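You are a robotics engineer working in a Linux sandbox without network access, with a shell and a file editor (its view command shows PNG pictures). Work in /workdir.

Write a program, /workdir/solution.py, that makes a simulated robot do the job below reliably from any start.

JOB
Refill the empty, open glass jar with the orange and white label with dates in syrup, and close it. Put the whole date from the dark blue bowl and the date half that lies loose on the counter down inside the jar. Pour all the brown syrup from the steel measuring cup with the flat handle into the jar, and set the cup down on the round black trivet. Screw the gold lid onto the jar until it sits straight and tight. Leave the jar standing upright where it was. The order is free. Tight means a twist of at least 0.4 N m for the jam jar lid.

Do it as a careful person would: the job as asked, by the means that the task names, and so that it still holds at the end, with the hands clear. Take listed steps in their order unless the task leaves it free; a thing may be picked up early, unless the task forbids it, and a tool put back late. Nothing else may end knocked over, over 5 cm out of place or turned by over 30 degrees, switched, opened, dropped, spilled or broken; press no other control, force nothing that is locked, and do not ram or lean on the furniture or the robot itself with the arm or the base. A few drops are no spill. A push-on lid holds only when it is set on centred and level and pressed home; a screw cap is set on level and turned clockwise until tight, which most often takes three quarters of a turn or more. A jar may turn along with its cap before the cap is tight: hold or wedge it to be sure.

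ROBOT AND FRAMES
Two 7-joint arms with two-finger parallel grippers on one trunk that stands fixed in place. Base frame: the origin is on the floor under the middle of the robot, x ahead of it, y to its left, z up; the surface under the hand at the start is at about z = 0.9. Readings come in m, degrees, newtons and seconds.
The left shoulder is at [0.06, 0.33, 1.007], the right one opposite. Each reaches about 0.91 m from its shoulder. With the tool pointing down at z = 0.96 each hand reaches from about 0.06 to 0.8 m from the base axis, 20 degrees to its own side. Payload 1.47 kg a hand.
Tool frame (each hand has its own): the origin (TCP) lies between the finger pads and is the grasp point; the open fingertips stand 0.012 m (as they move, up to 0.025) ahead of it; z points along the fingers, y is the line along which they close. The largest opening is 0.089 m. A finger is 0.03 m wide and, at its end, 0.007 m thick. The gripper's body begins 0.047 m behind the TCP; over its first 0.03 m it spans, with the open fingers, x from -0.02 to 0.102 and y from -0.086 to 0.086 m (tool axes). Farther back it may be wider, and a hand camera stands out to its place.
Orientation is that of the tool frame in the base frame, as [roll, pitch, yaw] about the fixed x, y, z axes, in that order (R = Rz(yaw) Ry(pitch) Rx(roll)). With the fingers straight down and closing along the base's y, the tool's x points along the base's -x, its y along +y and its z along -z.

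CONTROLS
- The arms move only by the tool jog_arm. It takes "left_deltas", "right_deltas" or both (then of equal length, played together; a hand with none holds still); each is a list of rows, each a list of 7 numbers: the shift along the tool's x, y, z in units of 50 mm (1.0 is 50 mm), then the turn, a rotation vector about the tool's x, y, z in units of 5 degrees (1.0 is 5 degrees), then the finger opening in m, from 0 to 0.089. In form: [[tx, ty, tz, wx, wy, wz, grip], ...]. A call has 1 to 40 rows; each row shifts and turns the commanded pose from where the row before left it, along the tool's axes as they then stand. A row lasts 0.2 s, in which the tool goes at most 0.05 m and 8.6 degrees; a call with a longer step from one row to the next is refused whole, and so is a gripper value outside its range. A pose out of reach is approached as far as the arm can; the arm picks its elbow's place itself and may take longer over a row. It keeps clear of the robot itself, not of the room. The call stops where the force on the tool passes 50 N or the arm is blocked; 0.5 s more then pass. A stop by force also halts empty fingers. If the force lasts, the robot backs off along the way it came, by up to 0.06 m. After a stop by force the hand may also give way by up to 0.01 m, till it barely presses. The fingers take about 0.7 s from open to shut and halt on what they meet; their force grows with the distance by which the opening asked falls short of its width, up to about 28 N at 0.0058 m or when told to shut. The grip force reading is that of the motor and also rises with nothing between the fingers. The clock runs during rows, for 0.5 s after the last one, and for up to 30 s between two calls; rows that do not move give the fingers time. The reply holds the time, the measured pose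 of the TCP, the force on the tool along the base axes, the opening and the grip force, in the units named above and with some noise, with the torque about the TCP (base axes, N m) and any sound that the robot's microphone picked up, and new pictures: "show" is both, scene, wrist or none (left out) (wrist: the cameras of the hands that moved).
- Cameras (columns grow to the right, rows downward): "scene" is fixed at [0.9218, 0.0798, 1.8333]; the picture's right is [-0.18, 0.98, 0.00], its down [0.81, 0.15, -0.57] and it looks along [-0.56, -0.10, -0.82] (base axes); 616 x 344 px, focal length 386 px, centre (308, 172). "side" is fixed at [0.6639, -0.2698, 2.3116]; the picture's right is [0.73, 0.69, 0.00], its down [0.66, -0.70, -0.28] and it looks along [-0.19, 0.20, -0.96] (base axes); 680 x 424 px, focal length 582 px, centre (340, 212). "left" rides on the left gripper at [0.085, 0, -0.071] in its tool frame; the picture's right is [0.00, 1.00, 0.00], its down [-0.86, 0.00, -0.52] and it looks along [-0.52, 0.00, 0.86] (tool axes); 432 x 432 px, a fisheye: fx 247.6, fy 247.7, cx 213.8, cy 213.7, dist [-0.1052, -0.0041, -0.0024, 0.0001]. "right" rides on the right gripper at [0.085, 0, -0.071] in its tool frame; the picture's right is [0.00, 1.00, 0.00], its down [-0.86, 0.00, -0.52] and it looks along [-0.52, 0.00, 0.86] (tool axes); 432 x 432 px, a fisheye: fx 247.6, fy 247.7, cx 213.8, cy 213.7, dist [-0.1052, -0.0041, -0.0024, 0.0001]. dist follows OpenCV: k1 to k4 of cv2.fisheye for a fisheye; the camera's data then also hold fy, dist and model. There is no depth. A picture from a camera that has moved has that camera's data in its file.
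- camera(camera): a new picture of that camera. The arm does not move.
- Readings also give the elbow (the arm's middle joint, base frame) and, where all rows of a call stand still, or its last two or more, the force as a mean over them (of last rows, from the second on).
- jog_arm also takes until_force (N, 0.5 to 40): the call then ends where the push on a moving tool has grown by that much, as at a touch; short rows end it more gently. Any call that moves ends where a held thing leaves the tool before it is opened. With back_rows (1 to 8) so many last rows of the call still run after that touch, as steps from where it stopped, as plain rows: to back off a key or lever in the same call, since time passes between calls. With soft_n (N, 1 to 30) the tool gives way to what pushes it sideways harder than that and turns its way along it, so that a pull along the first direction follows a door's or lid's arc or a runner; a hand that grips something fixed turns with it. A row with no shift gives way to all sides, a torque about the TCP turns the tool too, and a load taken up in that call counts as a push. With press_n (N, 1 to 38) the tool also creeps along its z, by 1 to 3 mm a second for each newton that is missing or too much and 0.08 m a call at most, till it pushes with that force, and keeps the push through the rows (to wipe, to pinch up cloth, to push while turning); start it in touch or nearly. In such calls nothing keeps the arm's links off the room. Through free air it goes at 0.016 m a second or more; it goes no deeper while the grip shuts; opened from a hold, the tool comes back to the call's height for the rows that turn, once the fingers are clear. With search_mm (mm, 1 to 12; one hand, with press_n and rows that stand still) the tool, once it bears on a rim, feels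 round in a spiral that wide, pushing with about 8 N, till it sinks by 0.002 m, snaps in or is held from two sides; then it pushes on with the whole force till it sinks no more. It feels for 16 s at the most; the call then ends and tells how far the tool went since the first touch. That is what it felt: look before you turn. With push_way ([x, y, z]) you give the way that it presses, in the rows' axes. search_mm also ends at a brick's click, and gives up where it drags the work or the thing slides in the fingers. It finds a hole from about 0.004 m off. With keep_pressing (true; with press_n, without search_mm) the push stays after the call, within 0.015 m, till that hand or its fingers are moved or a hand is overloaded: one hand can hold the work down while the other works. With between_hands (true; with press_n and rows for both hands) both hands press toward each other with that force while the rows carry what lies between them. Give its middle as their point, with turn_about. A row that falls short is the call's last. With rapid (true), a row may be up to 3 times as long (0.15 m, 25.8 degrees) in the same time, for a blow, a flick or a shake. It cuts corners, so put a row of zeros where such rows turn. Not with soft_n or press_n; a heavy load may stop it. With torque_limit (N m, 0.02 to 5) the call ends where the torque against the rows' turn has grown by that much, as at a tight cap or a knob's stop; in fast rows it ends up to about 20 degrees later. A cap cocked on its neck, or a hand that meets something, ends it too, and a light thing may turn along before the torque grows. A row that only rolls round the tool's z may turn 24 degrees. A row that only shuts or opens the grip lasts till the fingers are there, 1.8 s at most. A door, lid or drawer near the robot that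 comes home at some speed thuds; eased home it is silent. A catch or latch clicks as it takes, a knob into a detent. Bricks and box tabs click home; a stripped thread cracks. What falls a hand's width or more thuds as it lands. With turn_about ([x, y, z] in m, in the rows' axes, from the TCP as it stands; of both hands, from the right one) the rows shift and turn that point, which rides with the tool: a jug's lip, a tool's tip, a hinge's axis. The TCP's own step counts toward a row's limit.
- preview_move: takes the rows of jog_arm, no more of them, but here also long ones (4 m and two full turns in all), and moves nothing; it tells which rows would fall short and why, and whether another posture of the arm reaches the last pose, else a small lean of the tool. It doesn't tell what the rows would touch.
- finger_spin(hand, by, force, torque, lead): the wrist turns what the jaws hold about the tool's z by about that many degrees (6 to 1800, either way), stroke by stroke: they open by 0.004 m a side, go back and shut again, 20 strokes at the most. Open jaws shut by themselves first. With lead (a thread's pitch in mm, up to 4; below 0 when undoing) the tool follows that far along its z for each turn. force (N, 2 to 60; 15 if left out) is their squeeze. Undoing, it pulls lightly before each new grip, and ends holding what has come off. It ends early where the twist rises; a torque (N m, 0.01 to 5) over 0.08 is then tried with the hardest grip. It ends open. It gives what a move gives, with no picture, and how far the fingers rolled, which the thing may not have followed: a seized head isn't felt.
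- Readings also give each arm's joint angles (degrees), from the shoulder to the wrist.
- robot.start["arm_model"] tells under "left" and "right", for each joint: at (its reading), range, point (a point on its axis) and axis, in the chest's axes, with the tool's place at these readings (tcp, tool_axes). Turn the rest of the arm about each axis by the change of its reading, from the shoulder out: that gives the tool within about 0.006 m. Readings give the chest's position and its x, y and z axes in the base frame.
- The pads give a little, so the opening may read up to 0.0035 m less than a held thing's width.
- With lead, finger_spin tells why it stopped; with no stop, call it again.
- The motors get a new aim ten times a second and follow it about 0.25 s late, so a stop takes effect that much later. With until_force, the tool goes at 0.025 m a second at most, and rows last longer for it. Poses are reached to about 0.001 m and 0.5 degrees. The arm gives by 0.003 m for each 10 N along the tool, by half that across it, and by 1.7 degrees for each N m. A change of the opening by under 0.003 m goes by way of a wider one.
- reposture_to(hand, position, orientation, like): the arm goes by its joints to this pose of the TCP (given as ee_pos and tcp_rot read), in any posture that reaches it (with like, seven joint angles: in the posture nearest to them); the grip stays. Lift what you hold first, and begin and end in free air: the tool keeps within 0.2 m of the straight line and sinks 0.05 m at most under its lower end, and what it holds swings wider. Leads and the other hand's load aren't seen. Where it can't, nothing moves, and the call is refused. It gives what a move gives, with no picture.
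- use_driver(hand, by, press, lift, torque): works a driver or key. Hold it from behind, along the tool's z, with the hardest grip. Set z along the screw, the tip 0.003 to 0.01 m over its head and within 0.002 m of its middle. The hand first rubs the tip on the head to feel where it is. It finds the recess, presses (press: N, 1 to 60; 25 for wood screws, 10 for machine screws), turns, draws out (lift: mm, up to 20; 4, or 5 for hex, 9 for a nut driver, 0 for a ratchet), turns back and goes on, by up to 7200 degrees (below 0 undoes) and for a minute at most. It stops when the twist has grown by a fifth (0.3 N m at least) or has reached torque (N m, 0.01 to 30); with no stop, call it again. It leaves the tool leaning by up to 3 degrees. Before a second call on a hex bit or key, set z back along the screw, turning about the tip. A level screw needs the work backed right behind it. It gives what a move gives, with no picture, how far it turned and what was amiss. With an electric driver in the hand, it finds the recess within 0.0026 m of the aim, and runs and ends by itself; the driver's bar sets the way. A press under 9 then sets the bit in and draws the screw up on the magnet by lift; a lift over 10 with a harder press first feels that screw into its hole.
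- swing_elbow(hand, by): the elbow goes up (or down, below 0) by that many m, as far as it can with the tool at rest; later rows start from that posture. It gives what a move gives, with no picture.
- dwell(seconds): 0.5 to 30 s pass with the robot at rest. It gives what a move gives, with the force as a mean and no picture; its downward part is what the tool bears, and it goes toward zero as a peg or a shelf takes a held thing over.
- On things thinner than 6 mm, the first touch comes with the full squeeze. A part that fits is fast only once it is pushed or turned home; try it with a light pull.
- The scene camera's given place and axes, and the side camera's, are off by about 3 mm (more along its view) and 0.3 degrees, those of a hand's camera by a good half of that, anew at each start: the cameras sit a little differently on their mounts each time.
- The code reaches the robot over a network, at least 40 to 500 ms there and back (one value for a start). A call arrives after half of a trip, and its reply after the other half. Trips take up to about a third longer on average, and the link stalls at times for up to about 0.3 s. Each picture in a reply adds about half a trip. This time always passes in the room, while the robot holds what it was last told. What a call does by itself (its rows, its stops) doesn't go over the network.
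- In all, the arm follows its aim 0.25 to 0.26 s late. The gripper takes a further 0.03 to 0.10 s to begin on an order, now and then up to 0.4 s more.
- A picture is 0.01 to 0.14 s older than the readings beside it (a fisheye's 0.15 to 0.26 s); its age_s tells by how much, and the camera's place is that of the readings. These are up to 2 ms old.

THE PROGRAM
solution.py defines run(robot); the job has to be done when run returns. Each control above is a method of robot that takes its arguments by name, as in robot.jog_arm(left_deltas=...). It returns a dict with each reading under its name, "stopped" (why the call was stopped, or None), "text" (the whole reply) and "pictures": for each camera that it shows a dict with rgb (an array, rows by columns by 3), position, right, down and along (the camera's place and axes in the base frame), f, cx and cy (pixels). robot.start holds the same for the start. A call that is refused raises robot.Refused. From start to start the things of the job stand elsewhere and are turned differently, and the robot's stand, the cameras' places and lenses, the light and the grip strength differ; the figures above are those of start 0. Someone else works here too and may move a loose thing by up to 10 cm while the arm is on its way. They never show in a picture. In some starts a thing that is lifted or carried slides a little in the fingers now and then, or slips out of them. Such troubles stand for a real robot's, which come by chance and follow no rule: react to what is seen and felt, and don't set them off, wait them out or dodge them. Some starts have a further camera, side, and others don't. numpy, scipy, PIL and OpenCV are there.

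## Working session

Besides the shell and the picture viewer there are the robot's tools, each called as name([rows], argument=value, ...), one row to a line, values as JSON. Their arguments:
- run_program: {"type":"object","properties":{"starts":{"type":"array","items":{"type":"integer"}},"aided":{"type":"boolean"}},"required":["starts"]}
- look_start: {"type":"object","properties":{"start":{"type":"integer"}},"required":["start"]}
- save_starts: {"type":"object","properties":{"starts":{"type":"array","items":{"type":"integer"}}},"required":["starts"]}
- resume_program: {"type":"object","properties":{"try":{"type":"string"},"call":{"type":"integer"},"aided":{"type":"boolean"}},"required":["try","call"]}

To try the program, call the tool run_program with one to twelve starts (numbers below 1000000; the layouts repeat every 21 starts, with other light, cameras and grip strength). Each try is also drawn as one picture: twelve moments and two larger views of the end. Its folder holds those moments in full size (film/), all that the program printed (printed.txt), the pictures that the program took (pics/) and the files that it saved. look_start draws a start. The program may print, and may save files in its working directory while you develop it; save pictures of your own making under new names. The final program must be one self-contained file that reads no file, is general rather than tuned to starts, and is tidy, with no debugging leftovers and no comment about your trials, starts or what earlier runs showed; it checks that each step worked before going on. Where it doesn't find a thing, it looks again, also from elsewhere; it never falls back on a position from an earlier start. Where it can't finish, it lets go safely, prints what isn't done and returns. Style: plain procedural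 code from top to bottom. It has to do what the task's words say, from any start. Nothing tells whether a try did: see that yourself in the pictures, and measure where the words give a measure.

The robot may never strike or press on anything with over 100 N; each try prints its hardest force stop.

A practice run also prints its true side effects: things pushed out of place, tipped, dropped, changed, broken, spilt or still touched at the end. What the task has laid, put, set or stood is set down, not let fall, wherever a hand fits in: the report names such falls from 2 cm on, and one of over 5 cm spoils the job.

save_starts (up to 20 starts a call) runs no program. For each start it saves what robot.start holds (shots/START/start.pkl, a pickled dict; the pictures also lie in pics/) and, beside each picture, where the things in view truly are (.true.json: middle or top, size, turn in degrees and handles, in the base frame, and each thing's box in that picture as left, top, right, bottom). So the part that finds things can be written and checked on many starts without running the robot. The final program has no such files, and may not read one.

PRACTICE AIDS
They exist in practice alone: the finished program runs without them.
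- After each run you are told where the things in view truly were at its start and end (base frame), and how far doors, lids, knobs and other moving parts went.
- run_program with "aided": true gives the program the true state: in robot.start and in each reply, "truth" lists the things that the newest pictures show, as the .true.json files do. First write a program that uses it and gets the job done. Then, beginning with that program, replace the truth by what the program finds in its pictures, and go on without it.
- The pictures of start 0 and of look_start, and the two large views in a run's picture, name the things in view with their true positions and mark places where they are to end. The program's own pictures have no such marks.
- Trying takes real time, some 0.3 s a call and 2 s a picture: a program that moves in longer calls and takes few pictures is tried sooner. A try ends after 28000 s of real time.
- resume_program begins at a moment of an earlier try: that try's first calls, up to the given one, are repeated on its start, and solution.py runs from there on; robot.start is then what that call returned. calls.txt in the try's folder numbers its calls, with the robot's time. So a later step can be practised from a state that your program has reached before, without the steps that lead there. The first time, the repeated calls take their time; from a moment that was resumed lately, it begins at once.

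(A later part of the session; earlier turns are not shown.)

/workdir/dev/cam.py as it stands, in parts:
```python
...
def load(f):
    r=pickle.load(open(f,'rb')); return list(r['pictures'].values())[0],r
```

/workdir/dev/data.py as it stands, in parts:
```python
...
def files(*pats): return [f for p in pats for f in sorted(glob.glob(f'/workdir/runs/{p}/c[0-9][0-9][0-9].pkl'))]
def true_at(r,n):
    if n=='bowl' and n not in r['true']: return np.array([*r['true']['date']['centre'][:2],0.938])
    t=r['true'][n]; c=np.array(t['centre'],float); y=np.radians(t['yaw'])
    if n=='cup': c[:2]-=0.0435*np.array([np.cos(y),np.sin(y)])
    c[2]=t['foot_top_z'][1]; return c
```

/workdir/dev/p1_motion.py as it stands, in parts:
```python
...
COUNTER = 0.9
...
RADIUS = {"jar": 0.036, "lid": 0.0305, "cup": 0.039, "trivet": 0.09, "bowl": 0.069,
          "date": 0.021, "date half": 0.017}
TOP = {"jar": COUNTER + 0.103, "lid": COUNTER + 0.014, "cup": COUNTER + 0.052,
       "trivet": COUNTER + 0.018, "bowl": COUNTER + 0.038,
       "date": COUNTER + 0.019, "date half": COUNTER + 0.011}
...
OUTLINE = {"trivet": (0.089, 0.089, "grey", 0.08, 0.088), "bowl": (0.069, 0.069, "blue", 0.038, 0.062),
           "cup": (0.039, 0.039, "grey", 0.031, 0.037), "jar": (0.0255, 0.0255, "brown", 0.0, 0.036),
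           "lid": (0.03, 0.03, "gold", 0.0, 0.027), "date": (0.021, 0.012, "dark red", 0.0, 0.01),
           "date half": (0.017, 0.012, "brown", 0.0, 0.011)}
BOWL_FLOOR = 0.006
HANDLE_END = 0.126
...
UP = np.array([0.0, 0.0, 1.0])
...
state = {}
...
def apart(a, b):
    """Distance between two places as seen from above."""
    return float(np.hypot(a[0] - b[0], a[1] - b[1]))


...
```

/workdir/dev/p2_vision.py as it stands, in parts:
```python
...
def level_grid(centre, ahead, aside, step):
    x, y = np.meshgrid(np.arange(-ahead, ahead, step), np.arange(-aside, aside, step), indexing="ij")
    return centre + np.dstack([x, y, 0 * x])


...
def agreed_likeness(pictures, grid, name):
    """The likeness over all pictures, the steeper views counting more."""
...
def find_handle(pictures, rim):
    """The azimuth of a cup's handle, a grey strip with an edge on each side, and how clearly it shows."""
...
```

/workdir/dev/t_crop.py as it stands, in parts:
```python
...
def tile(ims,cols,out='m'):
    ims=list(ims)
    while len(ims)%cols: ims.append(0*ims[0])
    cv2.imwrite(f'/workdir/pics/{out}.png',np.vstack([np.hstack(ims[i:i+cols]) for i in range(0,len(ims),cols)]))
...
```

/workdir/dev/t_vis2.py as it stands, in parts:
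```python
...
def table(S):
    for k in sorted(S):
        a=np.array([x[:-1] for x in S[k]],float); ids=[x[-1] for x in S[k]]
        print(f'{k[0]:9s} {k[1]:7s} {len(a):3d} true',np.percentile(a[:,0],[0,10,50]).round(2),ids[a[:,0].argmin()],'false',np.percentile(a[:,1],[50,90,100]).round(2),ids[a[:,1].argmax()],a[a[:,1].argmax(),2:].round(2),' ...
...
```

```bash
cd /workdir/dev; cat p2_vision.py; echo ------------; cat p2b_looking.py
```

```text
# ---------------------------------------------------------------- finding things in pictures

def tones(rgb):
    """Brightness, redness and blueness of each pixel, on a log scale."""
    red, green, blue = np.log(rgb.astype(np.float32) + 10).transpose(2, 0, 1)
    return np.dstack([green - np.percentile(green, 70), red - green, blue - green])


def sample(picture, points):
    """The tones that a hand camera sees at points in the room; NaN where it does not see them."""
    x, y, z = ((points - picture["position"]) @ picture[axis] for axis in ("right", "down", "along"))
    off_axis = np.hypot(x, y) + 1e-9
    angle = np.arctan2(off_axis, z)
    scale = angle * np.polyval([*picture["dist"][::-1], 1], angle ** 2) / off_axis
    pixel = [picture["cy"] + picture["fy"] * y * scale, picture["cx"] + picture["f"] * x * scale]
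    seen = np.stack([ndimage.map_coordinates(picture["tones"][..., i], pixel, order=1, cval=np.nan)
                     for i in range(3)], -1)
    return np.where(angle[..., None] < np.radians(58), seen, np.nan)


def ramp(value, zero, one):
    return np.nan_to_num(np.clip((value - zero) / (one - zero), 0, 1))


def looks(colour, seen):
    """How much the tones look like the named colour, from 0 to 1."""
    bright, red, blue = np.moveaxis(seen, -1, 0)
    if colour == "gold":
        return ramp(-blue - red, 0.15, 0.35) * ramp(np.abs(red - 0.18), 0.28, 0.15)
    if colour == "grey":
        return ramp(np.abs(red) + np.abs(blue), 0.55, 0.3) * ramp(bright, 0.35, 0.05)
    if colour == "blue":
        return ramp(blue, 0.05, 0.25)
    if colour == "dark red":
        return ramp(red + blue, 0.1, 0.25) * ramp(np.abs(red - 0.58), 0.33, 0.18)
    return ramp(np.abs(red - 0.42), 0.32, 0.2) * ramp(-blue - red, 0.4, 0.25)


def level_grid(centre, ahead, aside, step):
    x, y = np.meshgrid(np.arange(-ahead, ahead, step), np.arange(-aside, aside, step), indexing="ij")
    return centre + np.dstack([x, y, 0 * x])


def edges(picture, grid, seen):
    """Edge strength from 0 to 1 on a level grid, with twice the edge's direction as its phase."""
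    pixels = np.linalg.norm(grid - picture["position"], axis=2) / picture["f"] / (grid[1, 0, 0] - grid[0, 0, 0])
    along_x, along_y = np.gradient(cv2.GaussianBlur(seen, (3, 3), 0.7) * [1, 1.5, 1], axis=(0, 1))
    slope = (along_x + 1j * along_y) * pixels[..., None]
    return np.nan_to_num((slope ** 2).sum(2)) / (np.nansum(np.abs(slope) ** 2, 2) + 0.045 ** 2)


def spread(image, kernel):
    return cv2.filter2D(image.astype(np.float32), -1, kernel.astype(np.float32), borderType=cv2.BORDER_CONSTANT)


def likeness(picture, grid, name):
    """How much each place on a level grid looks like the middle of the thing, and its turn there."""
    long, short, colour, inner, outer = OUTLINE[name]
    step = grid[1, 0, 0] - grid[0, 0, 0]
    seen = sample(picture, grid)
    edge = edges(picture, grid, seen)
    reach = step * np.arange(-int(long / step) - 13, int(long / step) + 14)
    around = reach[:, None] + 1j * reach
    turns = np.arange(0, 180, 180 if long == short else 15)
    fits = []
    for turn in np.exp(1j * np.radians(turns)):
        u, v = (around / turn).real, (around / turn).imag
        outside = (np.hypot(u / long, v / short) - 1) * np.sqrt(long * short)
        band = np.exp(-0.5 * (outside / step) ** 2)
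        kernel = band / band.sum() * np.exp(2j * np.angle((u / long ** 2 + 1j * v / short ** 2) * turn))
        halves = [spread(edge.real, 2 * half * kernel.real) + spread(edge.imag, 2 * half * kernel.imag)
                  for half in (np.abs(u) / long > np.abs(v) / short, np.abs(u) / long <= np.abs(v) / short)]
        fits.append(np.sqrt(np.prod(np.maximum(halves, 0), 0)))
    patch = (np.abs(around) >= inner) & (np.abs(around) <= outer)
    coloured = ramp(spread(looks(colour, seen), patch / patch.sum()), 0.1, 0.5)
    if "date" in name:
        ring = np.abs(np.abs(around) - long - 0.009) < 0.003
        ground = np.maximum(looks("brown", seen) * (1 - np.abs(edge)), looks("blue", seen))
        coloured *= 0.5 + ramp(spread(ground, ring / ring.sum()), 0.3, 0.8)
    return np.max(fits, 0) * coloured + 0 * seen[..., 0], turns[np.argmax(fits, 0)]


def agreed_likeness(pictures, grid, name):
    """The likeness over all pictures, the steeper views counting more."""
    total, weight = 0.0, 0.3
    for picture in pictures:
        score = likeness(picture, grid, name)[0]
        sight = grid - picture["position"]
        steep = np.isfinite(score) * (sight[..., 2] / np.linalg.norm(sight, axis=2)) ** 4
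        total, weight = total + steep * ndimage.maximum_filter(np.nan_to_num(score), 3), weight + steep
    return total / weight


def find_handle(pictures, rim):
    """The azimuth of a cup's handle, a grey strip with an edge on each side, and how clearly it shows."""
    azimuths = np.arange(0, 360, 2)
    way = np.exp(1j * np.radians(azimuths))[:, None, None]
    flat = way * (np.linspace(0.05, HANDLE_END - 0.01, 16)[:, None] + 1j * np.array([-0.014, -0.005, 0.005, 0.014]))
    points = rim + np.stack([flat.real, flat.imag, 0 * flat.real], -1)
    clarity = []
    for picture in pictures:
        seen = sample(picture, points)
        left, across, right = np.moveaxis(np.linalg.norm(np.diff(seen * [0.5, 1, 1], axis=2), axis=3), 2, 0)
        steel = ramp(np.abs(seen[:, :, 1:3, 1:]).mean(2).sum(2), 0.5, 0.3)
        clarity.append((ramp(np.minimum(left, right) - 0.3 * across, 0.05, 0.25) * steel).mean(1))
    clarity = ndimage.gaussian_filter1d(np.sort(clarity, 0)[-2:].mean(0), 1, mode="wrap")
    return float(azimuths[clarity.argmax()]), clarity.max()
------------


# ---------------------------------------------------------------- looking

def take_picture(hand):
    picture = dict(state["robot"].camera(camera=hand)["pictures"][hand])
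    picture["position"] = picture["position"] + pose(hand)[1] @ state["mount"][hand]
    return picture


def overview(shift):
    """Pictures of the whole counter from six places high above it."""
    pictures = []
    for hand, side in SIDE.items():
        park(OTHER[hand])
        for ahead, aside, lean in ((0.44, 0.29, 24), (0.36 - 0.1 * side, 0.02, 17 - 7 * side), (0.27, 0.24, 10)):
            travel(hand, np.array([ahead, side * aside, COUNTER + 0.31]) + shift, tool_axes(0, lean))
            jog(hand, still_rows(hand, 1))
            pictures.append(take_picture(hand))
    return pictures


def survey(names):
    state["things"].update(find_things(overview(0), names))


def camera_over(hand, place, azimuth):
    """Bring the hand's camera straight above a place, turned about as asked."""
    poses, costs = [], []
    for turn in np.arange(-160, 181, 20):
        for lean in (0, 12, 24):
            axes = leaning_out(hand, place, tool_axes(azimuth + turn), lean)
            poses.append((at_height(place - axes @ CAMERA_IN_HAND, TRAVEL), axes))
            costs.append(0.25 * abs(turn) + 0.6 * lean)
    (tcp, axes), value = choose_pose(hand, poses, state["grip"][hand], costs=np.array(costs))
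    if not np.isfinite(value):
        raise RuntimeError(f"the {hand} camera cannot get there")
    travel(hand, tcp, axes)
    jog(hand, still_rows(hand, 2))


def look_down(hand, name, azimuth=None):
    """Measure a thing from straight above, following it if it has been moved."""
    for _ in range(3):
        at = state["things"][name]["at"]
        camera_over(hand, at, outward(hand, at) if azimuth is None else azimuth)
        seen = find_near(take_picture(hand), name, 0.12)
        if seen is None:
            state["lost"].add(name)
            raise RuntimeError(f"the {name} is not where it was")
        state["things"][name] = seen
        if apart(seen["at"], at) < 0.012:
            return seen
    raise RuntimeError(f"the {name} does not stay in one place")


def confirm_unmoved(hand, name, allowed=0.004):
    """A last look, from where the hand is, before it goes to a thing."""
    seen = find_near(take_picture(hand), name, 0.02)
    if seen is None or apart(seen["at"], state["things"][name]["at"]) > allowed:
        raise RuntimeError(f"the {name} has moved")


def calibrate(hand):
    """Learn how the camera sits on its mount from two opposite views of the lid."""
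    for _ in range(3):
        views = []
        for turn in (-80, 80):
            at = look_down(hand, "lid", outward(hand, state["things"]["lid"]["at"]) + turn)["at"]
            views.append((at[:2], pose(hand)[1][:2, :2]))
        offset = np.linalg.lstsq(views[0][1] - views[1][1], views[1][0] - views[0][0], rcond=None)[0]
        if np.linalg.norm(offset) < 0.007:
            state["mount"][hand] = state["mount"][hand] + [*offset, 0]
            return
    raise RuntimeError(f"the views of the {hand} camera do not agree")
```

```bash
cd /workdir/dev; cat p3_job.py
```

```text
# ---------------------------------------------------------------- the dates

def plan_pinch(hand, name, azimuths, gap, leans=(0, 3, 6, 9, 12, 16, 20, 25)):
    """The pose in which the fingertips touch what a small thing lies on, and its value."""
    at = state["things"][name]["at"]
    floor = at[2] - (TOP[name] - COUNTER)
    poses, costs = [], []
    for azimuth in azimuths:
        for lean in leans:
            axes = leaning_out(hand, at, tool_axes(azimuth), lean)
            low_corner = 0.015 * abs(axes[2, 0]) + (gap / 2 + 0.005) * abs(axes[2, 1])
            poses.append((at_height(at, floor + low_corner) - tip_ahead(gap) * axes[:, 2], axes))
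            costs.append(6 * lean + (20 * max(0, -axes[1, 0]) if floor > COUNTER + 0.003 else 0))
    return choose_pose(hand, poses, gap, (name, "bowl"), np.array(costs))


def reach_around(hand, name, grasp, gap):
    """Bring the open fingers down on both sides of a thing until they touch what it lies on."""
    (place, axes), value = grasp
    if not np.isfinite(value):
        raise RuntimeError(f"the {hand} hand cannot get at the {name}")
    travel(hand, *lifted(hand, place, axes))
    state["grip"][hand] = gap
    move_exactly(hand, place + HOVER * UP, axes)
    confirm_unmoved(hand, name)
    if not feel_down(hand, place[2] + 0.004):
        feel_down(hand, place[2] - 0.003, force=2.0, step=0.001)
    if pose(hand)[0][2] > place[2] + 0.005:
        raise RuntimeError(f"the fingers met something beside the {name}")


def holds(hand, narrowest, widest):
    return narrowest < reading(hand, "finger_gap") < widest and reading(hand, "gripper_force") > 1.5


def pinch_gently(hand):
    """Shut step by step until the fingers squeeze lightly: a full grip crushes a date."""
    while reading(hand, "finger_gap") > 0.008:
        set_grip(hand, min(0.028, reading(hand, "finger_gap") - 0.0034))
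        if reading(hand, "finger_gap") > state["grip"][hand] + 0.0023 and reading(hand, "gripper_force") > 3:
            return True
    return False


def hand_for(name):
    """The hand that best reaches both a date and the jar."""
    thing = state["things"][name]
    values = {}
    for hand in SIDE:
        _, value = plan_pinch(hand, name, (thing["turn"], thing["turn"] + 180), DATE_GAP)
        values[hand] = value - 150 * max(0, apart(state["things"]["jar"]["at"], shoulder(hand)) - 0.55)
    return max(values, key=values.get)


def put_in_jar(name):
    hand = hand_for(name)
    park(OTHER[hand])
    thing = state["things"][name]
    (_, axes), _ = plan_pinch(hand, name, (thing["turn"], thing["turn"] + 180), DATE_GAP)
    thing = look_down(hand, name, camera_side(axes))
    reach_around(hand, name, plan_pinch(hand, name, (thing["turn"], thing["turn"] + 180), DATE_GAP), DATE_GAP)
    if not pinch_gently(hand):
        raise RuntimeError(f"the fingers missed the {name}")
    rise(hand)
    if not holds(hand, 0.005, 0.04):
        raise RuntimeError(f"the {name} slipped out")

    mouth = look_down(hand, "jar")["at"]
    axes = state["aim"][hand][1]
    low_corner = 0.015 * abs(axes[2, 0]) + 0.02 * abs(axes[2, 1])
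    place = mouth + (0.002 + low_corner) * UP - tip_ahead(0) * axes[:, 2]
    move_exactly(hand, at_height(place, TRAVEL), axes)
    confirm_unmoved(hand, "jar")
    move_exactly(hand, place + 0.012 * UP, axes, step=0.01)
    if feel_down(hand, place[2], force=2.0, step=0.002):
        move(hand, pose(hand)[0] + 0.0015 * UP)
    if not holds(hand, 0.005, 0.04):
        raise RuntimeError(f"the {name} slipped out")
    set_grip(hand, reading(hand, "finger_gap") + 0.006)
    rise(hand)
    del state["things"][name]
    look_down(hand, "jar")


# ---------------------------------------------------------------- the syrup

def tool_for_cup(rim, azimuth, tilt=0.0):
    """The tool pose that puts the middle of the held cup's rim at a place, its lip toward azimuth."""
    offset, lean = state["cup in hand"]
    axes = tool_axes(azimuth, lean - tilt)
    return rim - axes @ offset, axes


def pour_pose(azimuth, tilt):
    """The lip stays over the near half of the jar's mouth and sinks as the cup tilts clear of the neck."""
    height = np.interp(tilt, [0, 40, 60, 80], [0.075, 0.038, 0.025, 0.018])
    lip = state["things"]["jar"]["at"] - 0.006 * heading(azimuth) + height * UP
    return tool_for_cup(lip - RADIUS["cup"] * tool_axes(azimuth, -tilt)[:, 0], azimuth, tilt)


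def carry_poses(start, goal, turn, count=12):
    """From one pose to another, turning about the upright only, so that a cup stays level."""
    return [(start[0] + share * (goal[0] - start[0]), turned(UP, (share - 1) * turn) @ goal[1])
            for share in (1 - np.cos(np.linspace(0, np.pi, count + 1)[1:])) / 2]


def rate_paths(hand, joints, paths, without):
    """How easily and how clear of things the arm follows each path from its posture."""
    least, room, farthest = np.full(len(paths), 30.0), np.full(len(paths), 0.02), np.zeros(len(paths))
    for poses in zip(*paths):
        places, axes = (np.array(part) for part in zip(*poses))
        joints, miss = follow(hand, joints, places, axes, 5)
        centres, radii = arm_balls(hand, joints, WIDE_OPEN)
        least = np.minimum(least, np.where(miss < 0.002, ease(hand, joints), -100))
        room = np.minimum(room, clearance(centres, radii, without))
        room = np.minimum(room, (centres[:, :, 2] - radii).min(1) - COUNTER)
        farthest = np.maximum(farthest, (centres[:, :, 0] + radii).max(1))
    return np.where((least > 2) & (room > 0.005), least + 1000 * room - 400 * np.maximum(0, farthest - 0.55), -np.inf)


def pour_path(start, turn):
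    azimuth = camera_side(start[1]) + turn
    return ([start] + carry_poses(start, pour_pose(azimuth, 0), turn)
            + [pour_pose(azimuth, tilt) for tilt in np.linspace(0, FULL_TILT + 8, 10)])


def plan_pour(hand):
    """How to grip the cup across its rim, in which posture, and how far to turn it on its way to the jar."""
    cup = state["things"]["cup"]
    choices, paths, joints, costs = [], [], [], []
    for lean in (5, 20, 35):
        beyond = apart(state["things"]["trivet"]["at"], shoulder(hand)) - 0.64 - 0.26 * np.sin(np.radians(lean))
        state["cup in hand"] = (RIM_IN_HAND, lean)
        for skew in (-50, -25, 0, 25, 50):
            place, axes = tool_for_cup(cup["at"], cup["turn"] + 180 + skew)
            above = (at_height(place, TRAVEL + 0.005), axes)
            found, value = postures(hand, [above])
            for turn in range(-220, 221, 20):
                path = [above, (place, axes)] + pour_path(above, turn)
                for posture in np.unique(found[value > 2].round(1), axis=0):
                    choices.append((lean, skew, turn))
                    paths.append(path)
                    joints.append(posture)
                    costs.append(0.05 * (lean + abs(skew)) + 0.02 * abs(turn) + 400 * max(0, beyond))
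    value = rate_paths(hand, joints, paths, ("cup",)) - costs if paths else [-np.inf]
    if not np.isfinite(np.max(value)):
        raise RuntimeError("the arm finds no way to pour")
    return *choices[np.argmax(value)], joints[np.argmax(value)]


def plan_set_down(hand):
    """How far to turn the cup on its way to the trivet, and where on it the cup goes."""
    start = state["aim"][hand]
    azimuth = camera_side(start[1])
    trivet, jar = state["things"]["trivet"]["at"], state["things"]["jar"]["at"]
    choices, paths, costs = [], [], []
    for turn in np.arange(-270, 271, 15):
        for short in (0.0, 0.015):
            rim = trivet - short * heading(outward(hand, trivet)) + (TOP["cup"] - COUNTER) * UP
            above = tool_for_cup(at_height(rim, TRAVEL + 0.005), azimuth + turn)
            choices.append((turn, rim))
            paths.append(carry_poses(start, above, turn) + [tool_for_cup(rim, azimuth + turn)])
            handle_end = rim + HANDLE_END * heading(azimuth + turn + state["handle"])
            costs.append(0.01 * abs(turn) + 800 * short - 120 * min(0.25, apart(handle_end, jar)))
    joints = np.tile(reading(hand, "joint angles"), (len(paths), 1))
    value = rate_paths(hand, joints, paths, ("cup", "trivet")) - costs
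    if not np.isfinite(value.max()):
        raise RuntimeError("the arm finds no way to the trivet")
    return choices[value.argmax()]


def take_cup(hand):
    """Grip the cup across its rim, its handle away from the camera, and lift it; gives the planned turn."""
    cup = look_down(hand, "cup", state["things"]["cup"]["turn"] + 180)
    lean, skew, turn, joints = plan_pour(hand)
    print("pour plan", lean, skew, turn)
    state["cup in hand"], state["handle"] = (RIM_IN_HAND, lean), 180 - skew
    place, axes = tool_for_cup(cup["at"], cup["turn"] + 180 + skew)
    above = (at_height(place, TRAVEL + 0.005), axes)
    travel(hand, *above, joints)
    state["grip"][hand] = WIDE_OPEN
    move_exactly(hand, place + HOVER * UP, axes)
    confirm_unmoved(hand, "cup")
    if feel_down(hand, place[2], force=2.0):
        raise RuntimeError("the fingers met something beside the cup")
    set_grip(hand, 2 * RADIUS["cup"] + 0.003)
    set_grip(hand, 0)
    if not holds(hand, 0.07, 0.083):
        raise RuntimeError("the fingers missed the cup")
    measure_held_cup(hand)
    glide(hand, carry_poses((place, axes), above, 0))
    return turn


def pour_syrup():
    hand = "right"
    park(OTHER[hand])
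    look_down(hand, "jar")
    turn = take_cup(hand)
    measure_held_cup(hand)
    start = state["aim"][hand]
    azimuth = camera_side(start[1]) + turn
    place, axes = pour_pose(azimuth, 0)
    if not glide(hand, carry_poses(start, (place - 0.035 * heading(azimuth), axes), turn), step=0.02, turn=5, rest=2):
        raise RuntimeError("the cup did not get to the jar")
    confirm_unmoved(hand, "jar")
    tilt = 0
    for goal in (35, 55, 80, FULL_TILT):
        if not glide(hand, [pour_pose(azimuth, angle) for angle in np.arange(tilt, goal + 0.1, 2.5 if goal == 35 else 1.0)], step=0.008, rest=2):
            raise RuntimeError("the pour was cut short")
        tilt = goal
        measure_held_cup(hand)
    state["reply"] = state["robot"].dwell(seconds=4)
    measure_held_cup(hand)
    glide(hand, [pour_pose(azimuth, angle) for angle in np.linspace(tilt, 0, 24)])
    measure_held_cup(hand)

    turn, rim = plan_set_down(hand)
    start = state["aim"][hand]
    azimuth = camera_side(start[1]) + turn
    glide(hand, carry_poses(start, tool_for_cup(at_height(rim, TRAVEL + 0.005), azimuth), turn), rest=2)
    confirm_unmoved(hand, "trivet")
    place, axes = tool_for_cup(rim, azimuth)
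    move(hand, place + 0.015 * UP, axes, step=0.015)
    feel_down(hand, place[2] - 0.01, force=2.0, step=0.002)
    set_grip(hand, WIDE_OPEN)
    rise(hand)
    state["things"]["cup"] = {"at": rim, "turn": azimuth + state["handle"]}
    look_down(hand, "cup", azimuth)


# ---------------------------------------------------------------- the lid

def hold_pose(azimuth):
    axes = tool_axes(azimuth, HOLD_LEAN)
    return at_height(state["things"]["jar"]["at"], COUNTER + 0.045) - 0.005 * axes[:, 2], axes


def plan_closing():
    """Which hand holds the jar and from which side, so that the other can turn the lid from above."""
    jar = state["things"]["jar"]["at"]
    azimuths = np.arange(-180, 180, 10)
    plans = []
    for holder, turner in OTHER.items():
        holding = [hold_pose(azimuth) for azimuth in azimuths]
        joints, hold_ease = best_postures(holder, [(at_height(place, TRAVEL), axes) for place, axes in holding])
        joints, miss = follow(holder, joints, *(np.array(part) for part in zip(*holding)), 8)
        hold_ease = np.where(miss < 0.002, np.minimum(hold_ease, ease(holder, joints)), -100)
        centres, radii = arm_balls(holder, joints, WIDE_OPEN)
        room = clearance(centres, radii, ("jar", "lid"))
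        room = np.minimum(room, (centres[:, -6:, 2] - radii[-6:]).min(1) - COUNTER)

        turning, turn_ease = best_postures(turner, [(jar + 0.04 * UP, tool_axes(azimuth)) for azimuth in azimuths])
        others, other_radii = arm_balls(turner, turning, WIDE_OPEN)
        between = np.linalg.norm(centres[:, :, None] - others[:, None, -8:], axis=3) - radii[:, None] - other_radii[-8:]
        room = np.minimum(room, between.min((1, 2)))
        roll_left = state["robot"].start["arm_model"][turner]["range"][6][1] - np.abs(turning[:, 6]) - STROKE / 2
        least = np.minimum(np.minimum(hold_ease, turn_ease), roll_left + 10)
        value = (np.minimum(least, 25) + 800 * np.minimum(room, 0.035)
                 - 400 * np.maximum(0, (centres[:, :, 0] + radii).max(1) - 0.58))
        value[(least < 3) | (room < 0.004)] = -np.inf
        plans += [(value[i], holder, azimuth, turning[i]) for i, azimuth in enumerate(azimuths)]
    value, holder, azimuth, turning = max(plans, key=lambda plan: plan[0])
    if not np.isfinite(value):
        raise RuntimeError("no hand can get at the jar's side")
    return holder, azimuth, turning


def take_lid(hand):
    azimuths = outward(hand, state["things"]["lid"]["at"]) + np.array([0, 30, -30, 60, -60, 90, -90, 120, -120, 150, -150])
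    (_, axes), _ = plan_pinch(hand, "lid", azimuths, LID_GAP, leans=(0,))
    look_down(hand, "lid", camera_side(axes))
    reach_around(hand, "lid", plan_pinch(hand, "lid", azimuths, LID_GAP, leans=(0,)), LID_GAP)
    move(hand, pose(hand)[0] + 0.0055 * UP)
    set_grip(hand, 0)
    rise(hand)
    if not holds(hand, 0.055, 0.066):
        raise RuntimeError("the lid is not in the fingers")


def hold_jar(hand, azimuth):
    place, axes = hold_pose(azimuth)
    behind = place - 0.015 * heading(azimuth)
    set_grip(hand, WIDE_OPEN)
    travel(hand, at_height(behind, TRAVEL), axes)
    move_exactly(hand, at_height(behind, TOP["jar"] + 0.04), axes)
    confirm_unmoved(hand, "jar")
    if feel_down(hand, place[2], step=0.005):
        raise RuntimeError("the hand met something beside the jar")
    move_exactly(hand, place, axes, step=0.005)
    set_grip(hand, 0.075)
    set_grip(hand, 0)
    if not holds(hand, 0.066, 0.076):
        raise RuntimeError("the fingers missed the jar")


def close_jar():
    holder, azimuth, turning = plan_closing()
    hand = OTHER[holder]
    park(holder)
    take_lid(hand)
    mouth = look_down(hand, "jar")["at"]
    axes = state["aim"][hand][1]
    lid = measure_held_lid(hand)
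    seat = mouth + 0.007 * UP - axes @ lid
    move(hand, at_height(seat, TRAVEL), axes)
    move_exactly(hand, seat + 0.016 * UP, axes, step=0.02)
    take_picture(hand)
    feel_down(hand, seat[2] - 0.006, force=2.0, step=0.002)
    print("seat", pose(hand)[0][2] - seat[2])
    set_grip(hand, 0.072)
    rise(hand)
    state["things"]["lid"]["at"] = mouth + 0.007 * UP
    look_down(hand, "lid")
    park(hand)
    hold_jar(holder, azimuth)
    axes = tool_axes(azimuth)
    high = at_height(mouth, TRAVEL + 0.05)
    travel(hand, high, axes, follow(hand, [turning], high, axes, 8)[0][0])
    take_picture(hand)
    take_picture(holder)
    place = mouth + 0.013 * UP
    for _ in range(8):
        set_grip(hand, 0.072)
        state["aim"][hand] = pose(hand)
        move_exactly(hand, place, tool_axes(azimuth + STROKE / 2), turn=8)
        set_grip(hand, 0)
        if not jog(hand, still_rows(hand, 2) + [[0, 0, 0, 0, 0, 0.8, 0]] * int(STROKE / 4), press_n=5, torque_limit=0.25):
            break
    set_grip(hand, 0.072)
    state["aim"][hand] = pose(hand)
    move_exactly(hand, place, tool_axes(azimuth + STROKE / 2), turn=8)
    set_grip(hand, 0)
    for _ in range(14):
        jog(hand, [[0, 0, 0, 0, 0, 0.3, 0]] * 3)
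        if reading(hand, "torque")[2] > 0.6:
            break
    set_grip(hand, 0.075)
    state["aim"][hand] = pose(hand)
    rise(hand, TRAVEL + 0.05)
    park(hand)
    take_picture(holder)
    set_grip(holder, WIDE_OPEN)
    move(holder, hold_pose(azimuth)[0] - 0.015 * heading(azimuth), step=0.005)
    rise(holder)
    park(holder)
    look_down(hand, "jar")
    park(hand)


def run(robot):
    state.update(robot=robot, reply=robot.start, things={}, lost=set(),
                 grip=dict.fromkeys(SIDE, WIDE_OPEN), mount=dict.fromkeys(SIDE, np.zeros(3)))
    state["aim"] = {hand: pose(hand) for hand in SIDE}
    survey(list(TOP))
    for hand in ("right", "left"):
        park(OTHER[hand])
        calibrate(hand)
    for step, arguments in ((put_in_jar, ["date half"]), (put_in_jar, ["date"]), (pour_syrup, []), (close_jar, [])):
        for _ in range(2):
            try:
                step(*arguments)
                break
            except RuntimeError as trouble:
                print(state["reply"]["time_s"], trouble)
                take_picture("right")
                take_picture("left")
                if "moved" not in str(trouble) and "not in the fingers" not in str(trouble) and step != put_in_jar:
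                    return
                set_grip("left", WIDE_OPEN); set_grip("right", WIDE_OPEN); survey(list(state["things"]))
```

```bash
cd /workdir/dev; for f in aid.py stub.py wrap.py data.py t_vis2.py t_crop.py lg.sh t_inhand.py; do echo "#### $f"; cat $f; done; ls ../runs/015_start2101 ../runs/015_start2101/* | head -50; ls ../runs/014_start23 | head -80
```

```text
#### aid.py


# ---- development aids
import pickle, time as _time
NAMES={'date':'date','date half':'date half','jam jar lid':'lid','measuring cup':'cup','orange marmalade jar':'jar','trivet':'trivet','date bowl':'bowl'}
TRUE={}
def brief(h,r):
    f=lambda k,n: '['+' '.join(f'{v:.{n}f}' for v in r[h+'_'+k])+']'
    return f"{h[0]} t{r['time_s']} p{f('ee_pos',4)} r{f('tcp_rot',1)} F{f('contact_force',0)} T{f('torque',2)} g{r[h+'_finger_gap']} {r[h+'_gripper_force']} q{f('joint angles',0)} "+' | '.join(l[:260] for l in r['text'].split('\n') if not l.startswith(('time_s','left_','right_','chest','right joints','left joints','stops so','head pan')))
class Spy:
    def __init__(s,robot):
        s.r=robot; s.start=robot.start; s.Refused=robot.Refused; s.n=0; s.log=open('log.txt','w'); s.take(robot.start); s.last=robot.start; s.tag=''
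    def take(s,r):
        for t in r.get('truth',[]):
            if t['name'] in NAMES:
                n=NAMES[t['name']]; o=TRUE.get(n)
                if o is None or np.abs(np.array(o['centre'])-t['centre']).max()>0.0015 or abs(o['yaw']-t['yaw'])>2 or abs(o['tilt']-t['tilt'])>1:
                    print('      #',n,t['centre'],t['yaw'],t['tilt'],file=s.log)
                TRUE[n]=t
    def __getattr__(s,k):
        def call(**kw):
            import inspect
            who='<'.join(f.function for f in inspect.stack(0)[1:5] if f.function not in('jog','run','<module>','_run','glide','_run_code','_run_module_as_main','main'))
            try: r=getattr(s.r,k)(**kw)
            except s.r.Refused as e:
                s.n+=1; print(s.n,k,who,'REFUSED',e,file=s.log,flush=True); raise
            s.n+=1
            if k=='camera':
                print(s.n,'camera',kw['camera'],who,s.tag,file=s.log); s.take(r)
                p=r['pictures'][kw['camera']]
                pickle.dump(dict(pic={**p,'rgb':cv2.imencode('.png',p['rgb'])[1]},cam=kw['camera'],true=dict(TRUE),who=who,tag=s.tag,things=dict(state.get('things',{})),last={a:b for a,b in s.last.items() if a not in('pictures','truth','arm_model')}),open('c%03d.pkl'%s.n,'wb'))
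            elif k=='preview_move': print(s.n,k,r['text'][:200],file=s.log)
            else:
                h=kw.get('hand') or ('left' if 'left_deltas' in kw else 'right'); s.last=r
                print(s.n,who,brief(h,r),r.get(h+'_mean force') if k=='dwell' else '',file=s.log,flush=True)
            return r
        return call
def true_thing(n):
    if n=='bowl' and n not in TRUE: TRUE['bowl']={**TRUE['date'],'centre':[*TRUE['date']['centre'][:2],0.919],'foot_top_z':[0.9,0.938]}
    t=TRUE[n]; c=np.array(t['centre'])
    if n=='cup': c=c-0.0435*heading(t['yaw'])
    return dict(at=at_height(c,t['foot_top_z'][1]),turn=t['yaw'])
#### stub.py
def find_things(pictures,names): return {n:true_thing(n) for n in names}
def find_near(picture,name,within):
    open('c%03d.%s'%(state['robot'].n,name.replace(' ','_')),'w').close()
    return true_thing(name)
def measure_held_cup(hand): take_picture(hand)
def measure_held_lid(hand):
    take_picture(hand); p,R=pose(hand); return R.T@(true_thing('lid')['at']-p)
#### wrap.py
_run=run
import os
MODE='MODE_HERE'
def run(robot):
    global rise
    rng=np.random.default_rng(int(robot.start['right_ee_pos'][0]*1e4)+int(robot.start['pictures']['left']['f']*100))
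    if 'drop' in MODE:
        _rise=rise; done=set()
        def rise(hand,z=TRAVEL):
            import inspect
            _rise(hand,z); fr=inspect.stack(0)[1]
            key=(fr.function,fr.frame.f_locals.get('name'))
            if fr.function in('put_in_jar','take_lid','take_date') and reading(hand,'gripper_force')>2 and key not in done:
                done.add(key); p,R=state['aim'][hand]; g=p+(at_height(state['things']['jar']['at'],p[2])-p)*rng.uniform(0.25,0.6)
                move(hand,g,R); grip=state['grip'][hand]; set_grip(hand,reading(hand,'finger_gap')+0.006); set_grip(hand,grip); print('dropped',key)
    if 'survey' in MODE:
        global calibrate
        def calibrate(h): raise StopIteration
    try: _run(Spy(robot))
    except StopIteration: pass
#### data.py
import glob,pickle,cv2,numpy as np,os,sys
from scipy.spatial.transform import Rotation
np.set_printoptions(precision=4,suppress=True,linewidth=200)
def load(f):
    r=pickle.load(open(f,'rb')); r['pic']['rgb']=cv2.imdecode(r['pic']['rgb'],1); h=r['cam']; r['file']=f
    r['p']=np.array(r['last'][h+'_ee_pos']); r['R']=Rotation.from_euler('xyz',r['last'][h+'_tcp_rot'],degrees=True).as_matrix()
    if not r['tag']:
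        t=[x.rsplit('.',1)[1].replace('_',' ') for x in glob.glob(f[:-3]+'*') if not x.endswith('pkl')]; r['tag']=t[0] if t else ''
    r['id']=f.split('/')[-2].replace('start','')+' '+f[-7:-4]
    return r
def files(*pats): return [f for p in pats for f in sorted(glob.glob(f'/workdir/runs/{p}/c[0-9][0-9][0-9].pkl'))]
def true_at(r,n):
    if n=='bowl' and n not in r['true']: return np.array([*r['true']['date']['centre'][:2],0.938])
    t=r['true'][n]; c=np.array(t['centre'],float); y=np.radians(t['yaw'])
    if n=='cup': c[:2]-=0.0435*np.array([np.cos(y),np.sin(y)])
    c[2]=t['foot_top_z'][1]; return c
#### t_vis2.py
from data import *
import time
exec(open('p1_motion.py').read()); exec(open('p2_vision.py').read())
def ld(f):
    r=load(f); r['pic']['tones']=tones(r['pic']['rgb']); return r
def table(S):
    for k in sorted(S):
        a=np.array([x[:-1] for x in S[k]],float); ids=[x[-1] for x in S[k]]
        print(f'{k[0]:9s} {k[1]:7s} {len(a):3d} true',np.percentile(a[:,0],[0,10,50]).round(2),ids[a[:,0].argmin()],'false',np.percentile(a[:,1],[50,90,100]).round(2),ids[a[:,1].argmax()],a[a[:,1].argmax(),2:].round(2),'wrong',(a[:,1]>a[:,0]).sum())
MID={'date':0.009,'date half':0.002}
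if __name__=='__main__':
  S={}; t0=time.time()
  if sys.argv[1]=='near':
    for f in files(*sys.argv[2:]):
        r=ld(f); n=r['tag']
        if not n or (n=='jar' and (true_at(r,'lid')[2]>1.0 and true_at(r,'lid')[2]<1.02 or r['true']['jar']['tilt']>5)): continue
        c=true_at(r,n); c[2]-=MID.get(n,0); G=level_grid(c,0.12+RADIUS[n],0.12+RADIUS[n],0.001); s,t=likeness(r['pic'],G,n); s=np.nan_to_num(s); d=np.linalg.norm(G-c,axis=2); fs=np.where(d>0.02,s,0)
        S.setdefault((n,'down' if 'look_down' in r['who'] else r['who'].split('<')[2][:7]),[]).append((s[d<0.006].max(),fs.max(),*(G-c).reshape(-1,3)[fs.argmax()][:2],r['id']))
  else:
    for run in sorted({f.split('/')[-2] for f in files(*sys.argv[2:])}):
        rs=[r for r in map(ld,files(run)) if 'survey' in r['who']]
        for i in range(0,min(len(rs),12),4):
            for n in ('jar','date','date half'):
                c=true_at(rs[i+3],n); c[2]-=MID.get(n,0)
                if 'date' in n and apart(c,true_at(rs[i+3],'jar'))<0.036: continue
                G=level_grid(np.array([0.52,0,c[2]]),0.38,0.62,0.002); s=agreed_likeness([r['pic'] for r in rs[i:i+4]],G,n)
                if n=='jar':
                    d=np.linalg.norm(G-c,axis=2); P=[r['pic'] for r in rs[i:i+4]]
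                    for m in ('cup','trivet','bowl'): s[np.linalg.norm((G-true_at(rs[i+3],m))[...,:2],axis=2)<RADIUS[m]+0.03]=0
                    for rad,z in ((0.035,0.903),(0.035,0.978)):
                        OUTLINE['f']=(rad,rad,'brown',0,0.036); s2=np.sqrt(s*agreed_likeness(P,G+[0,0,z-c[2]],'f')); del OUTLINE['f']; fs=np.where(d>0.02,s2,0)
                        S.setdefault((n,str(z)),[]).append((s2[d<0.008].max(),fs.max(),*G.reshape(-1,3)[fs.argmax()][:2],rs[i]['id']))
                for m in list(OUTLINE)[:list(OUTLINE).index(n)]:
                    if (n,m) not in(('cup','trivet'),('date','bowl'),('date','trivet'),('date half','trivet')): s[np.linalg.norm((G-true_at(rs[i+3],m))[...,:2],axis=2)<RADIUS[m]+0.005]=0
                d=np.linalg.norm(G-c,axis=2); fs=np.where(d>0.02,s,0)
                if n=='cup':
                    P=[r['pic'] for r in rs[i:i+4]]; a,v=find_handle(P,G.reshape(-1,3)[np.where(d<0.008,s,0).argmax()]); S.setdefault(('handle',''),[]).append((v,find_handle(P,G.reshape(-1,3)[fs.argmax()])[1],(a-rs[i+3]['true']['cup']['yaw']+180)%360-180,rs[i]['id']))
                S.setdefault((n,''),[]).append((s[d<0.008].max(),fs.max(),*G.reshape(-1,3)[fs.argmax()][:2],rs[i]['id']))
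  table(S); print(time.time()-t0)
#### t_crop.py
from data import *
from cam import plane
def tile(ims,cols,out='m'):
    ims=list(ims)
    while len(ims)%cols: ims.append(0*ims[0])
    cv2.imwrite(f'/workdir/pics/{out}.png',np.vstack([np.hstack(ims[i:i+cols]) for i in range(0,len(ims),cols)]))
if __name__=='__main__':
    rows={}
    for f in files('011*','012_start[2358]','013*'):
        r=load(f); n=r['tag']
        if n in('date','date half'):
            c=true_at(r,n); c[2]-=0.004 if n=='date half' else 0.009
            rows.setdefault((n,'confirm' in r['who']),[]).append(plane(r['pic'],c,[0,-1,0],[-1,0,0],0.035,0.0005))
        if n=='jar' and 'look_down' in r['who'] and r['last'][r['cam']+'_gripper_force']<2 and 'put_in' in r['who']:
            c=true_at(r,n); c[2]=0.912
            rows.setdefault((n,r['true']['date']['centre'][0]<0.6),[]).append(plane(r['pic'],c,[0,-1,0],[-1,0,0],0.056,0.0008))
    tile([i for k in rows for i in (rows[k]+[0*rows[k][0]]*9)[:9]],9)
#### lg.sh
#!/bin/bash
# lg.sh run from to [width]
awk -v a=$2 -v b=$3 '{ if ($1+0>0) n=$1+0; if (n>=a && n<=b) print }' /workdir/runs/$1/log.txt | sed -E 's/<put_in_jar|<pour_syrup|<close_jar|take_picture<//g; s/the force on the tool changed by as much as was asked.*/touch/' | cut -c1-${4:-170}
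#### t_inhand.py
from data import *
for f in files(*sys.argv[1:]):
    r=load(f)
    for n in ('date','date half','cup','lid'):
        t=r['true'].get(n)
        if t and t['centre'][2]>0.96 and np.linalg.norm(t['centre']-r['p'])<0.07 and r['last'][r['cam']+'_gripper_force']>2:
            print(r['id'],n,(r['R'].T@(t['centre']-r['p'])*1000).round(),'tilt',t['tilt'],'lean %.0f'%np.degrees(np.arctan2(r['R'][2,0],-r['R'][2,2])),r['last'][r['cam']+'_finger_gap'],r['last'][r['cam']+'_gripper_force'])
../runs/015_start2101/c004.pkl
../runs/015_start2101/c007.pkl
../runs/015_start2101/c010.pkl
../runs/015_start2101/c014.pkl
../runs/015_start2101/c017.pkl
../runs/015_start2101/c020.pkl
../runs/015_start2101/calls.txt
../runs/015_start2101/film.png
../runs/015_start2101/log.txt
../runs/015_start2101/printed.txt
../runs/015_start2101/solution.py

../runs/015_start2101:
c004.pkl
c007.pkl
c010.pkl
c014.pkl
c017.pkl
c020.pkl
calls.txt
film
film.png
log.txt
pics
printed.txt
solution.py

../runs/015_start2101/film:
00_0s.png
01_0s.png
02_8s.png
03_8s.png
04_15s.png
05_15s.png
06_20s.png
07_20s.png
08_26s.png
09_26s.png
10_29s.png
11_29s.png

../runs/015_start2101/pics:
000_left.json
000_left.png
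000_right.json
000_right.png
000_scene.json
000_scene.png
000_side.json
000_side.png
c003.pkl
c006.pkl
c009.pkl
c012.pkl
c016.lid
c016.pkl
c019.lid
c019.pkl
c024.lid
c024.pkl
c027.lid
c027.pkl
c032.date_half
c032.pkl
c036.date_half
c036.pkl
c046.pkl
c047.pkl
c052.pkl
c055.pkl
c058.pkl
c061.pkl
c065.date_half
c065.pkl
c069.date_half
c069.pkl
c079.jar
c079.pkl
c082.jar
c082.pkl
c090.jar
c090.pkl
c093.date
c093.pkl
c097.date
c097.pkl
c107.pkl
c108.pkl
c113.pkl
c116.pkl
c119.pkl
c122.pkl
c126.date
c126.pkl
c130.date
c130.pkl
c141.jar
c141.pkl
c144.jar
c144.pkl
c151.jar
c151.pkl
c154.jar
c154.pkl
c157.cup
c157.pkl
c161.cup
c161.pkl
c165.pkl
c167.pkl
c169.jar
c169.pkl
c171.pkl
c173.pkl
c175.pkl
c177.pkl
c179.pkl
c181.pkl
c183.pkl
c183.trivet
c190.cup
c190.pkl
c193.lid
c193.pkl
c197.lid
c197.pkl
c206.pkl
c207.pkl
c212.pkl
c215.pkl
```

```bash
cd /workdir/dev; cat cam.py; cat > t_show.py <<'E'
from t_crop import *
# t_show.py cols scale run:n,n,n ...
ims=[]
for a in sys.argv[3:]:
    run,ns=a.split(':')
    for f in (files(run) if ns=='all' else [f'/workdir/runs/{run}/c{int(n):03d}.pkl' for n in ns.split(',')]):
        r=load(f); im=cv2.resize(r['pic']['rgb'][...,::-1],None,fx=float(sys.argv[2]),fy=float(sys.argv[2]),interpolation=cv2.INTER_AREA if float(sys.argv[2])<1 else cv2.INTER_CUBIC)
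        cv2.putText(im,r['id']+' '+r['cam'][0],(4,14),0,0.45,(255,0,255),1); ims.append(im)
tile(ims,int(sys.argv[1]))
E
python3 t_show.py 3 1 015_start2124:all
```

```text
import numpy as np, cv2, pickle
def project(pic,P):
    d=np.asarray(P,float)-pic['position']
    x,y,z=d@pic['right'],d@pic['down'],d@pic['along']
    if pic.get('model')=='fisheye':
        r=np.hypot(x,y)+1e-12; t=np.arctan2(r,z); k=pic['dist']; t2=t*t
        s=t*(1+t2*(k[0]+t2*(k[1]+t2*(k[2]+t2*k[3]))))/r
        s=np.where(t<1.2,s,1e6)
    else: s=1/np.maximum(z,1e-6)
    return np.stack([pic['cx']+pic['f']*x*s,pic['cy']+pic.get('fy',pic['f'])*y*s],-1)
def plane(pic,o,a,b,half,res):
    g=np.arange(-half,half+1e-9,res); U,V=np.meshgrid(g,g)
    P=np.array(o)+U[...,None]*np.array(a)+V[...,None]*np.array(b)
    uv=project(pic,P).astype(np.float32)
    return cv2.remap(pic['rgb'],uv[...,0],uv[...,1],cv2.INTER_CUBIC)[:,:,::-1].copy()
def grid(im,half,res,step=0.01):
    n=im.shape[0]; o=im.copy()
    for k in np.arange(-int(half/step+1e-6),int(half/step+1e-6)+1):
        c=int(round((k*step+half)/res)); col=(0,255,255) if k==0 else (0,255,0)
        cv2.line(o,(c,0),(c,n),col,1); cv2.line(o,(0,c),(n,c),col,1)
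    return cv2.addWeighted(o,0.3,im,0.7,0)
def load(f):
    r=pickle.load(open(f,'rb')); return list(r['pictures'].values())[0],r
```

View /workdir/pics/m.png

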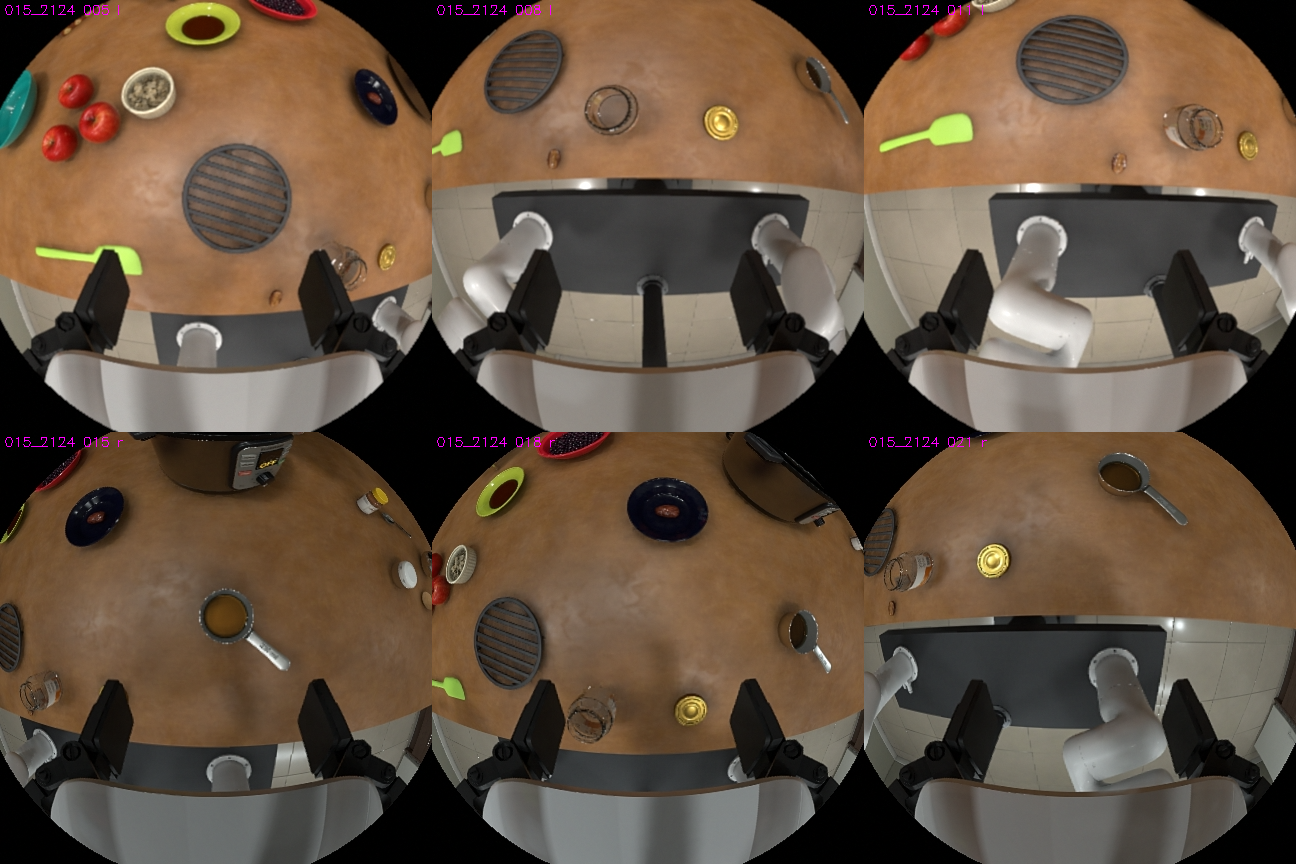

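```bash
cd /workdir/dev; cat >> p2_vision.py <<'E'


def floor_under(grid):
    """The height of what a small thing would lie on at each place."""
    floor = np.full(grid.shape[:-1], COUNTER)
    for name, height in (("trivet", TOP["trivet"]), ("bowl", COUNTER + BOWL_FLOOR)):
        if name in state["things"]:
            floor[within(grid, state["things"][name]["at"], RADIUS[name])] = height
    return floor


def within(grid, place, radius):
    return np.linalg.norm((grid - place)[..., :2], axis=-1) < radius


def find_anywhere(pictures, name):
    """The likeliest places of a thing on the whole counter, the best first."""
    grid = level_grid(np.array([0.52, 0.0, TOP[name] - WIDEST_BELOW_TOP.get(name, 0)]), 0.38, 0.62, 0.002)
    if name in SMALL:
        grid[..., 2] += floor_under(grid) - COUNTER
    score = agreed_likeness(pictures, grid, name)
    if name == "jar":
        score = np.sqrt(score * agreed_likeness(pictures, grid - (TOP["jar"] - COUNTER - 0.003) * UP, "jar's foot"))
    for other, thing in state["things"].items():
        if other != name and not (name in SMALL and other in ("trivet", "bowl")):
            score[within(grid, thing["at"], RADIUS[other] + 0.7 * OUTLINE[name][1])] = 0
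    found = []
    for _ in range(4):
        at = grid.reshape(-1, 3)[score.argmax()] + WIDEST_BELOW_TOP.get(name, 0) * UP
        turn, clarity = find_handle(pictures, at) if name == "cup" else (0.0, 1.0)
        found.append({"at": at, "turn": turn, "score": score.max() * clarity})
        score[within(grid, at, 0.05)] = 0
    return sorted(found, key=lambda thing: -thing["score"])
E
python3 - <<'E'
import re
s=open('p1_motion.py').read()
s=s.replace('''"date half": (0.017, 0.012, "brown", 0.0, 0.011)}
''','''"date half": (0.017, 0.012, "brown", 0.0, 0.011), "jar's foot": (0.035, 0.035, "brown", 0.0, 0.036)}
WIDEST_BELOW_TOP = {"date": 0.009, "date half": 0.002}
SMALL = ("lid", "date", "date half")
''')
open('p1_motion.py','w').write(s)
E
cat > t_surv.py <<'E'
from t_vis2 import *
S={}
for run in sorted({f.split('/')[-2] for f in files(*sys.argv[1:])}):
    rs=[r for r in map(ld,files(run)) if 'survey' in r['who'] or 'overview' in r['who']]; k=4 if int(run[:3])<15 else 6
    for i in range(0,min(len(rs),3*k),k):
        state['things']={}; t0=time.time(); r=rs[i+k-1]
        for n in ('trivet','bowl','cup','lid','jar','date','date half'):
            F=find_anywhere([r['pic'] for r in rs[i:i+k]],n); c=true_at(r,n)
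            if n=='bowl': c=true_at(rs[0],n)
            ok=[f for f in F if apart(f['at'],c)<0.012]; bad=[f for f in F if apart(f['at'],c)>=0.012]
            state['things'][n]=dict(at=c,turn=0)
            if 'date' in n and apart(c,true_at(r,'jar'))<0.036: del state['things'][n]; continue
            S.setdefault((n,str(k)),[]).append((ok[0]['score'] if ok else 0,bad[0]['score'],*bad[0]['at'][:2],r['id']))
print(time.time()-t0); table(S)
E
python3 t_surv.py '015*'
```

```text
10.247792482376099
bowl      6        10 true [0.63 0.64 0.69] 015_2101 020 false [0.07 0.28 0.29] 015_2168 021 [0.86 0.18] wrong 0
cup       6        10 true [0.39 0.39 0.47] 015_2262 020 false [0.04 0.07 0.07] 015_2101 020 [ 0.32 -0.02] wrong 0
date      6        10 true [0.95 0.95 1.03] 015_2328 020 false [0.17 0.19 0.21] 015_2168 021 [0.88 0.21] wrong 0
date half 6        10 true [0.4  0.4  0.51] 015_2124 021 false [0.19 0.23 0.23] 015_2168 021 [0.86 0.2 ] wrong 0
jar       6        10 true [0.22 0.26 0.31] 015_2168 021 false [0.14 0.15 0.19] 015_2284 020 [0.59 0.39] wrong 0
lid       6        10 true [0.62 0.62 0.66] 015_2124 021 false [0.08 0.16 0.18] 015_2284 020 [0.83 0.34] wrong 0
trivet    6        10 true [0.61 0.64 0.69] 015_2168 021 false [0.12 0.14 0.14] 015_2146 020 [0.34 0.32] wrong 0
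```

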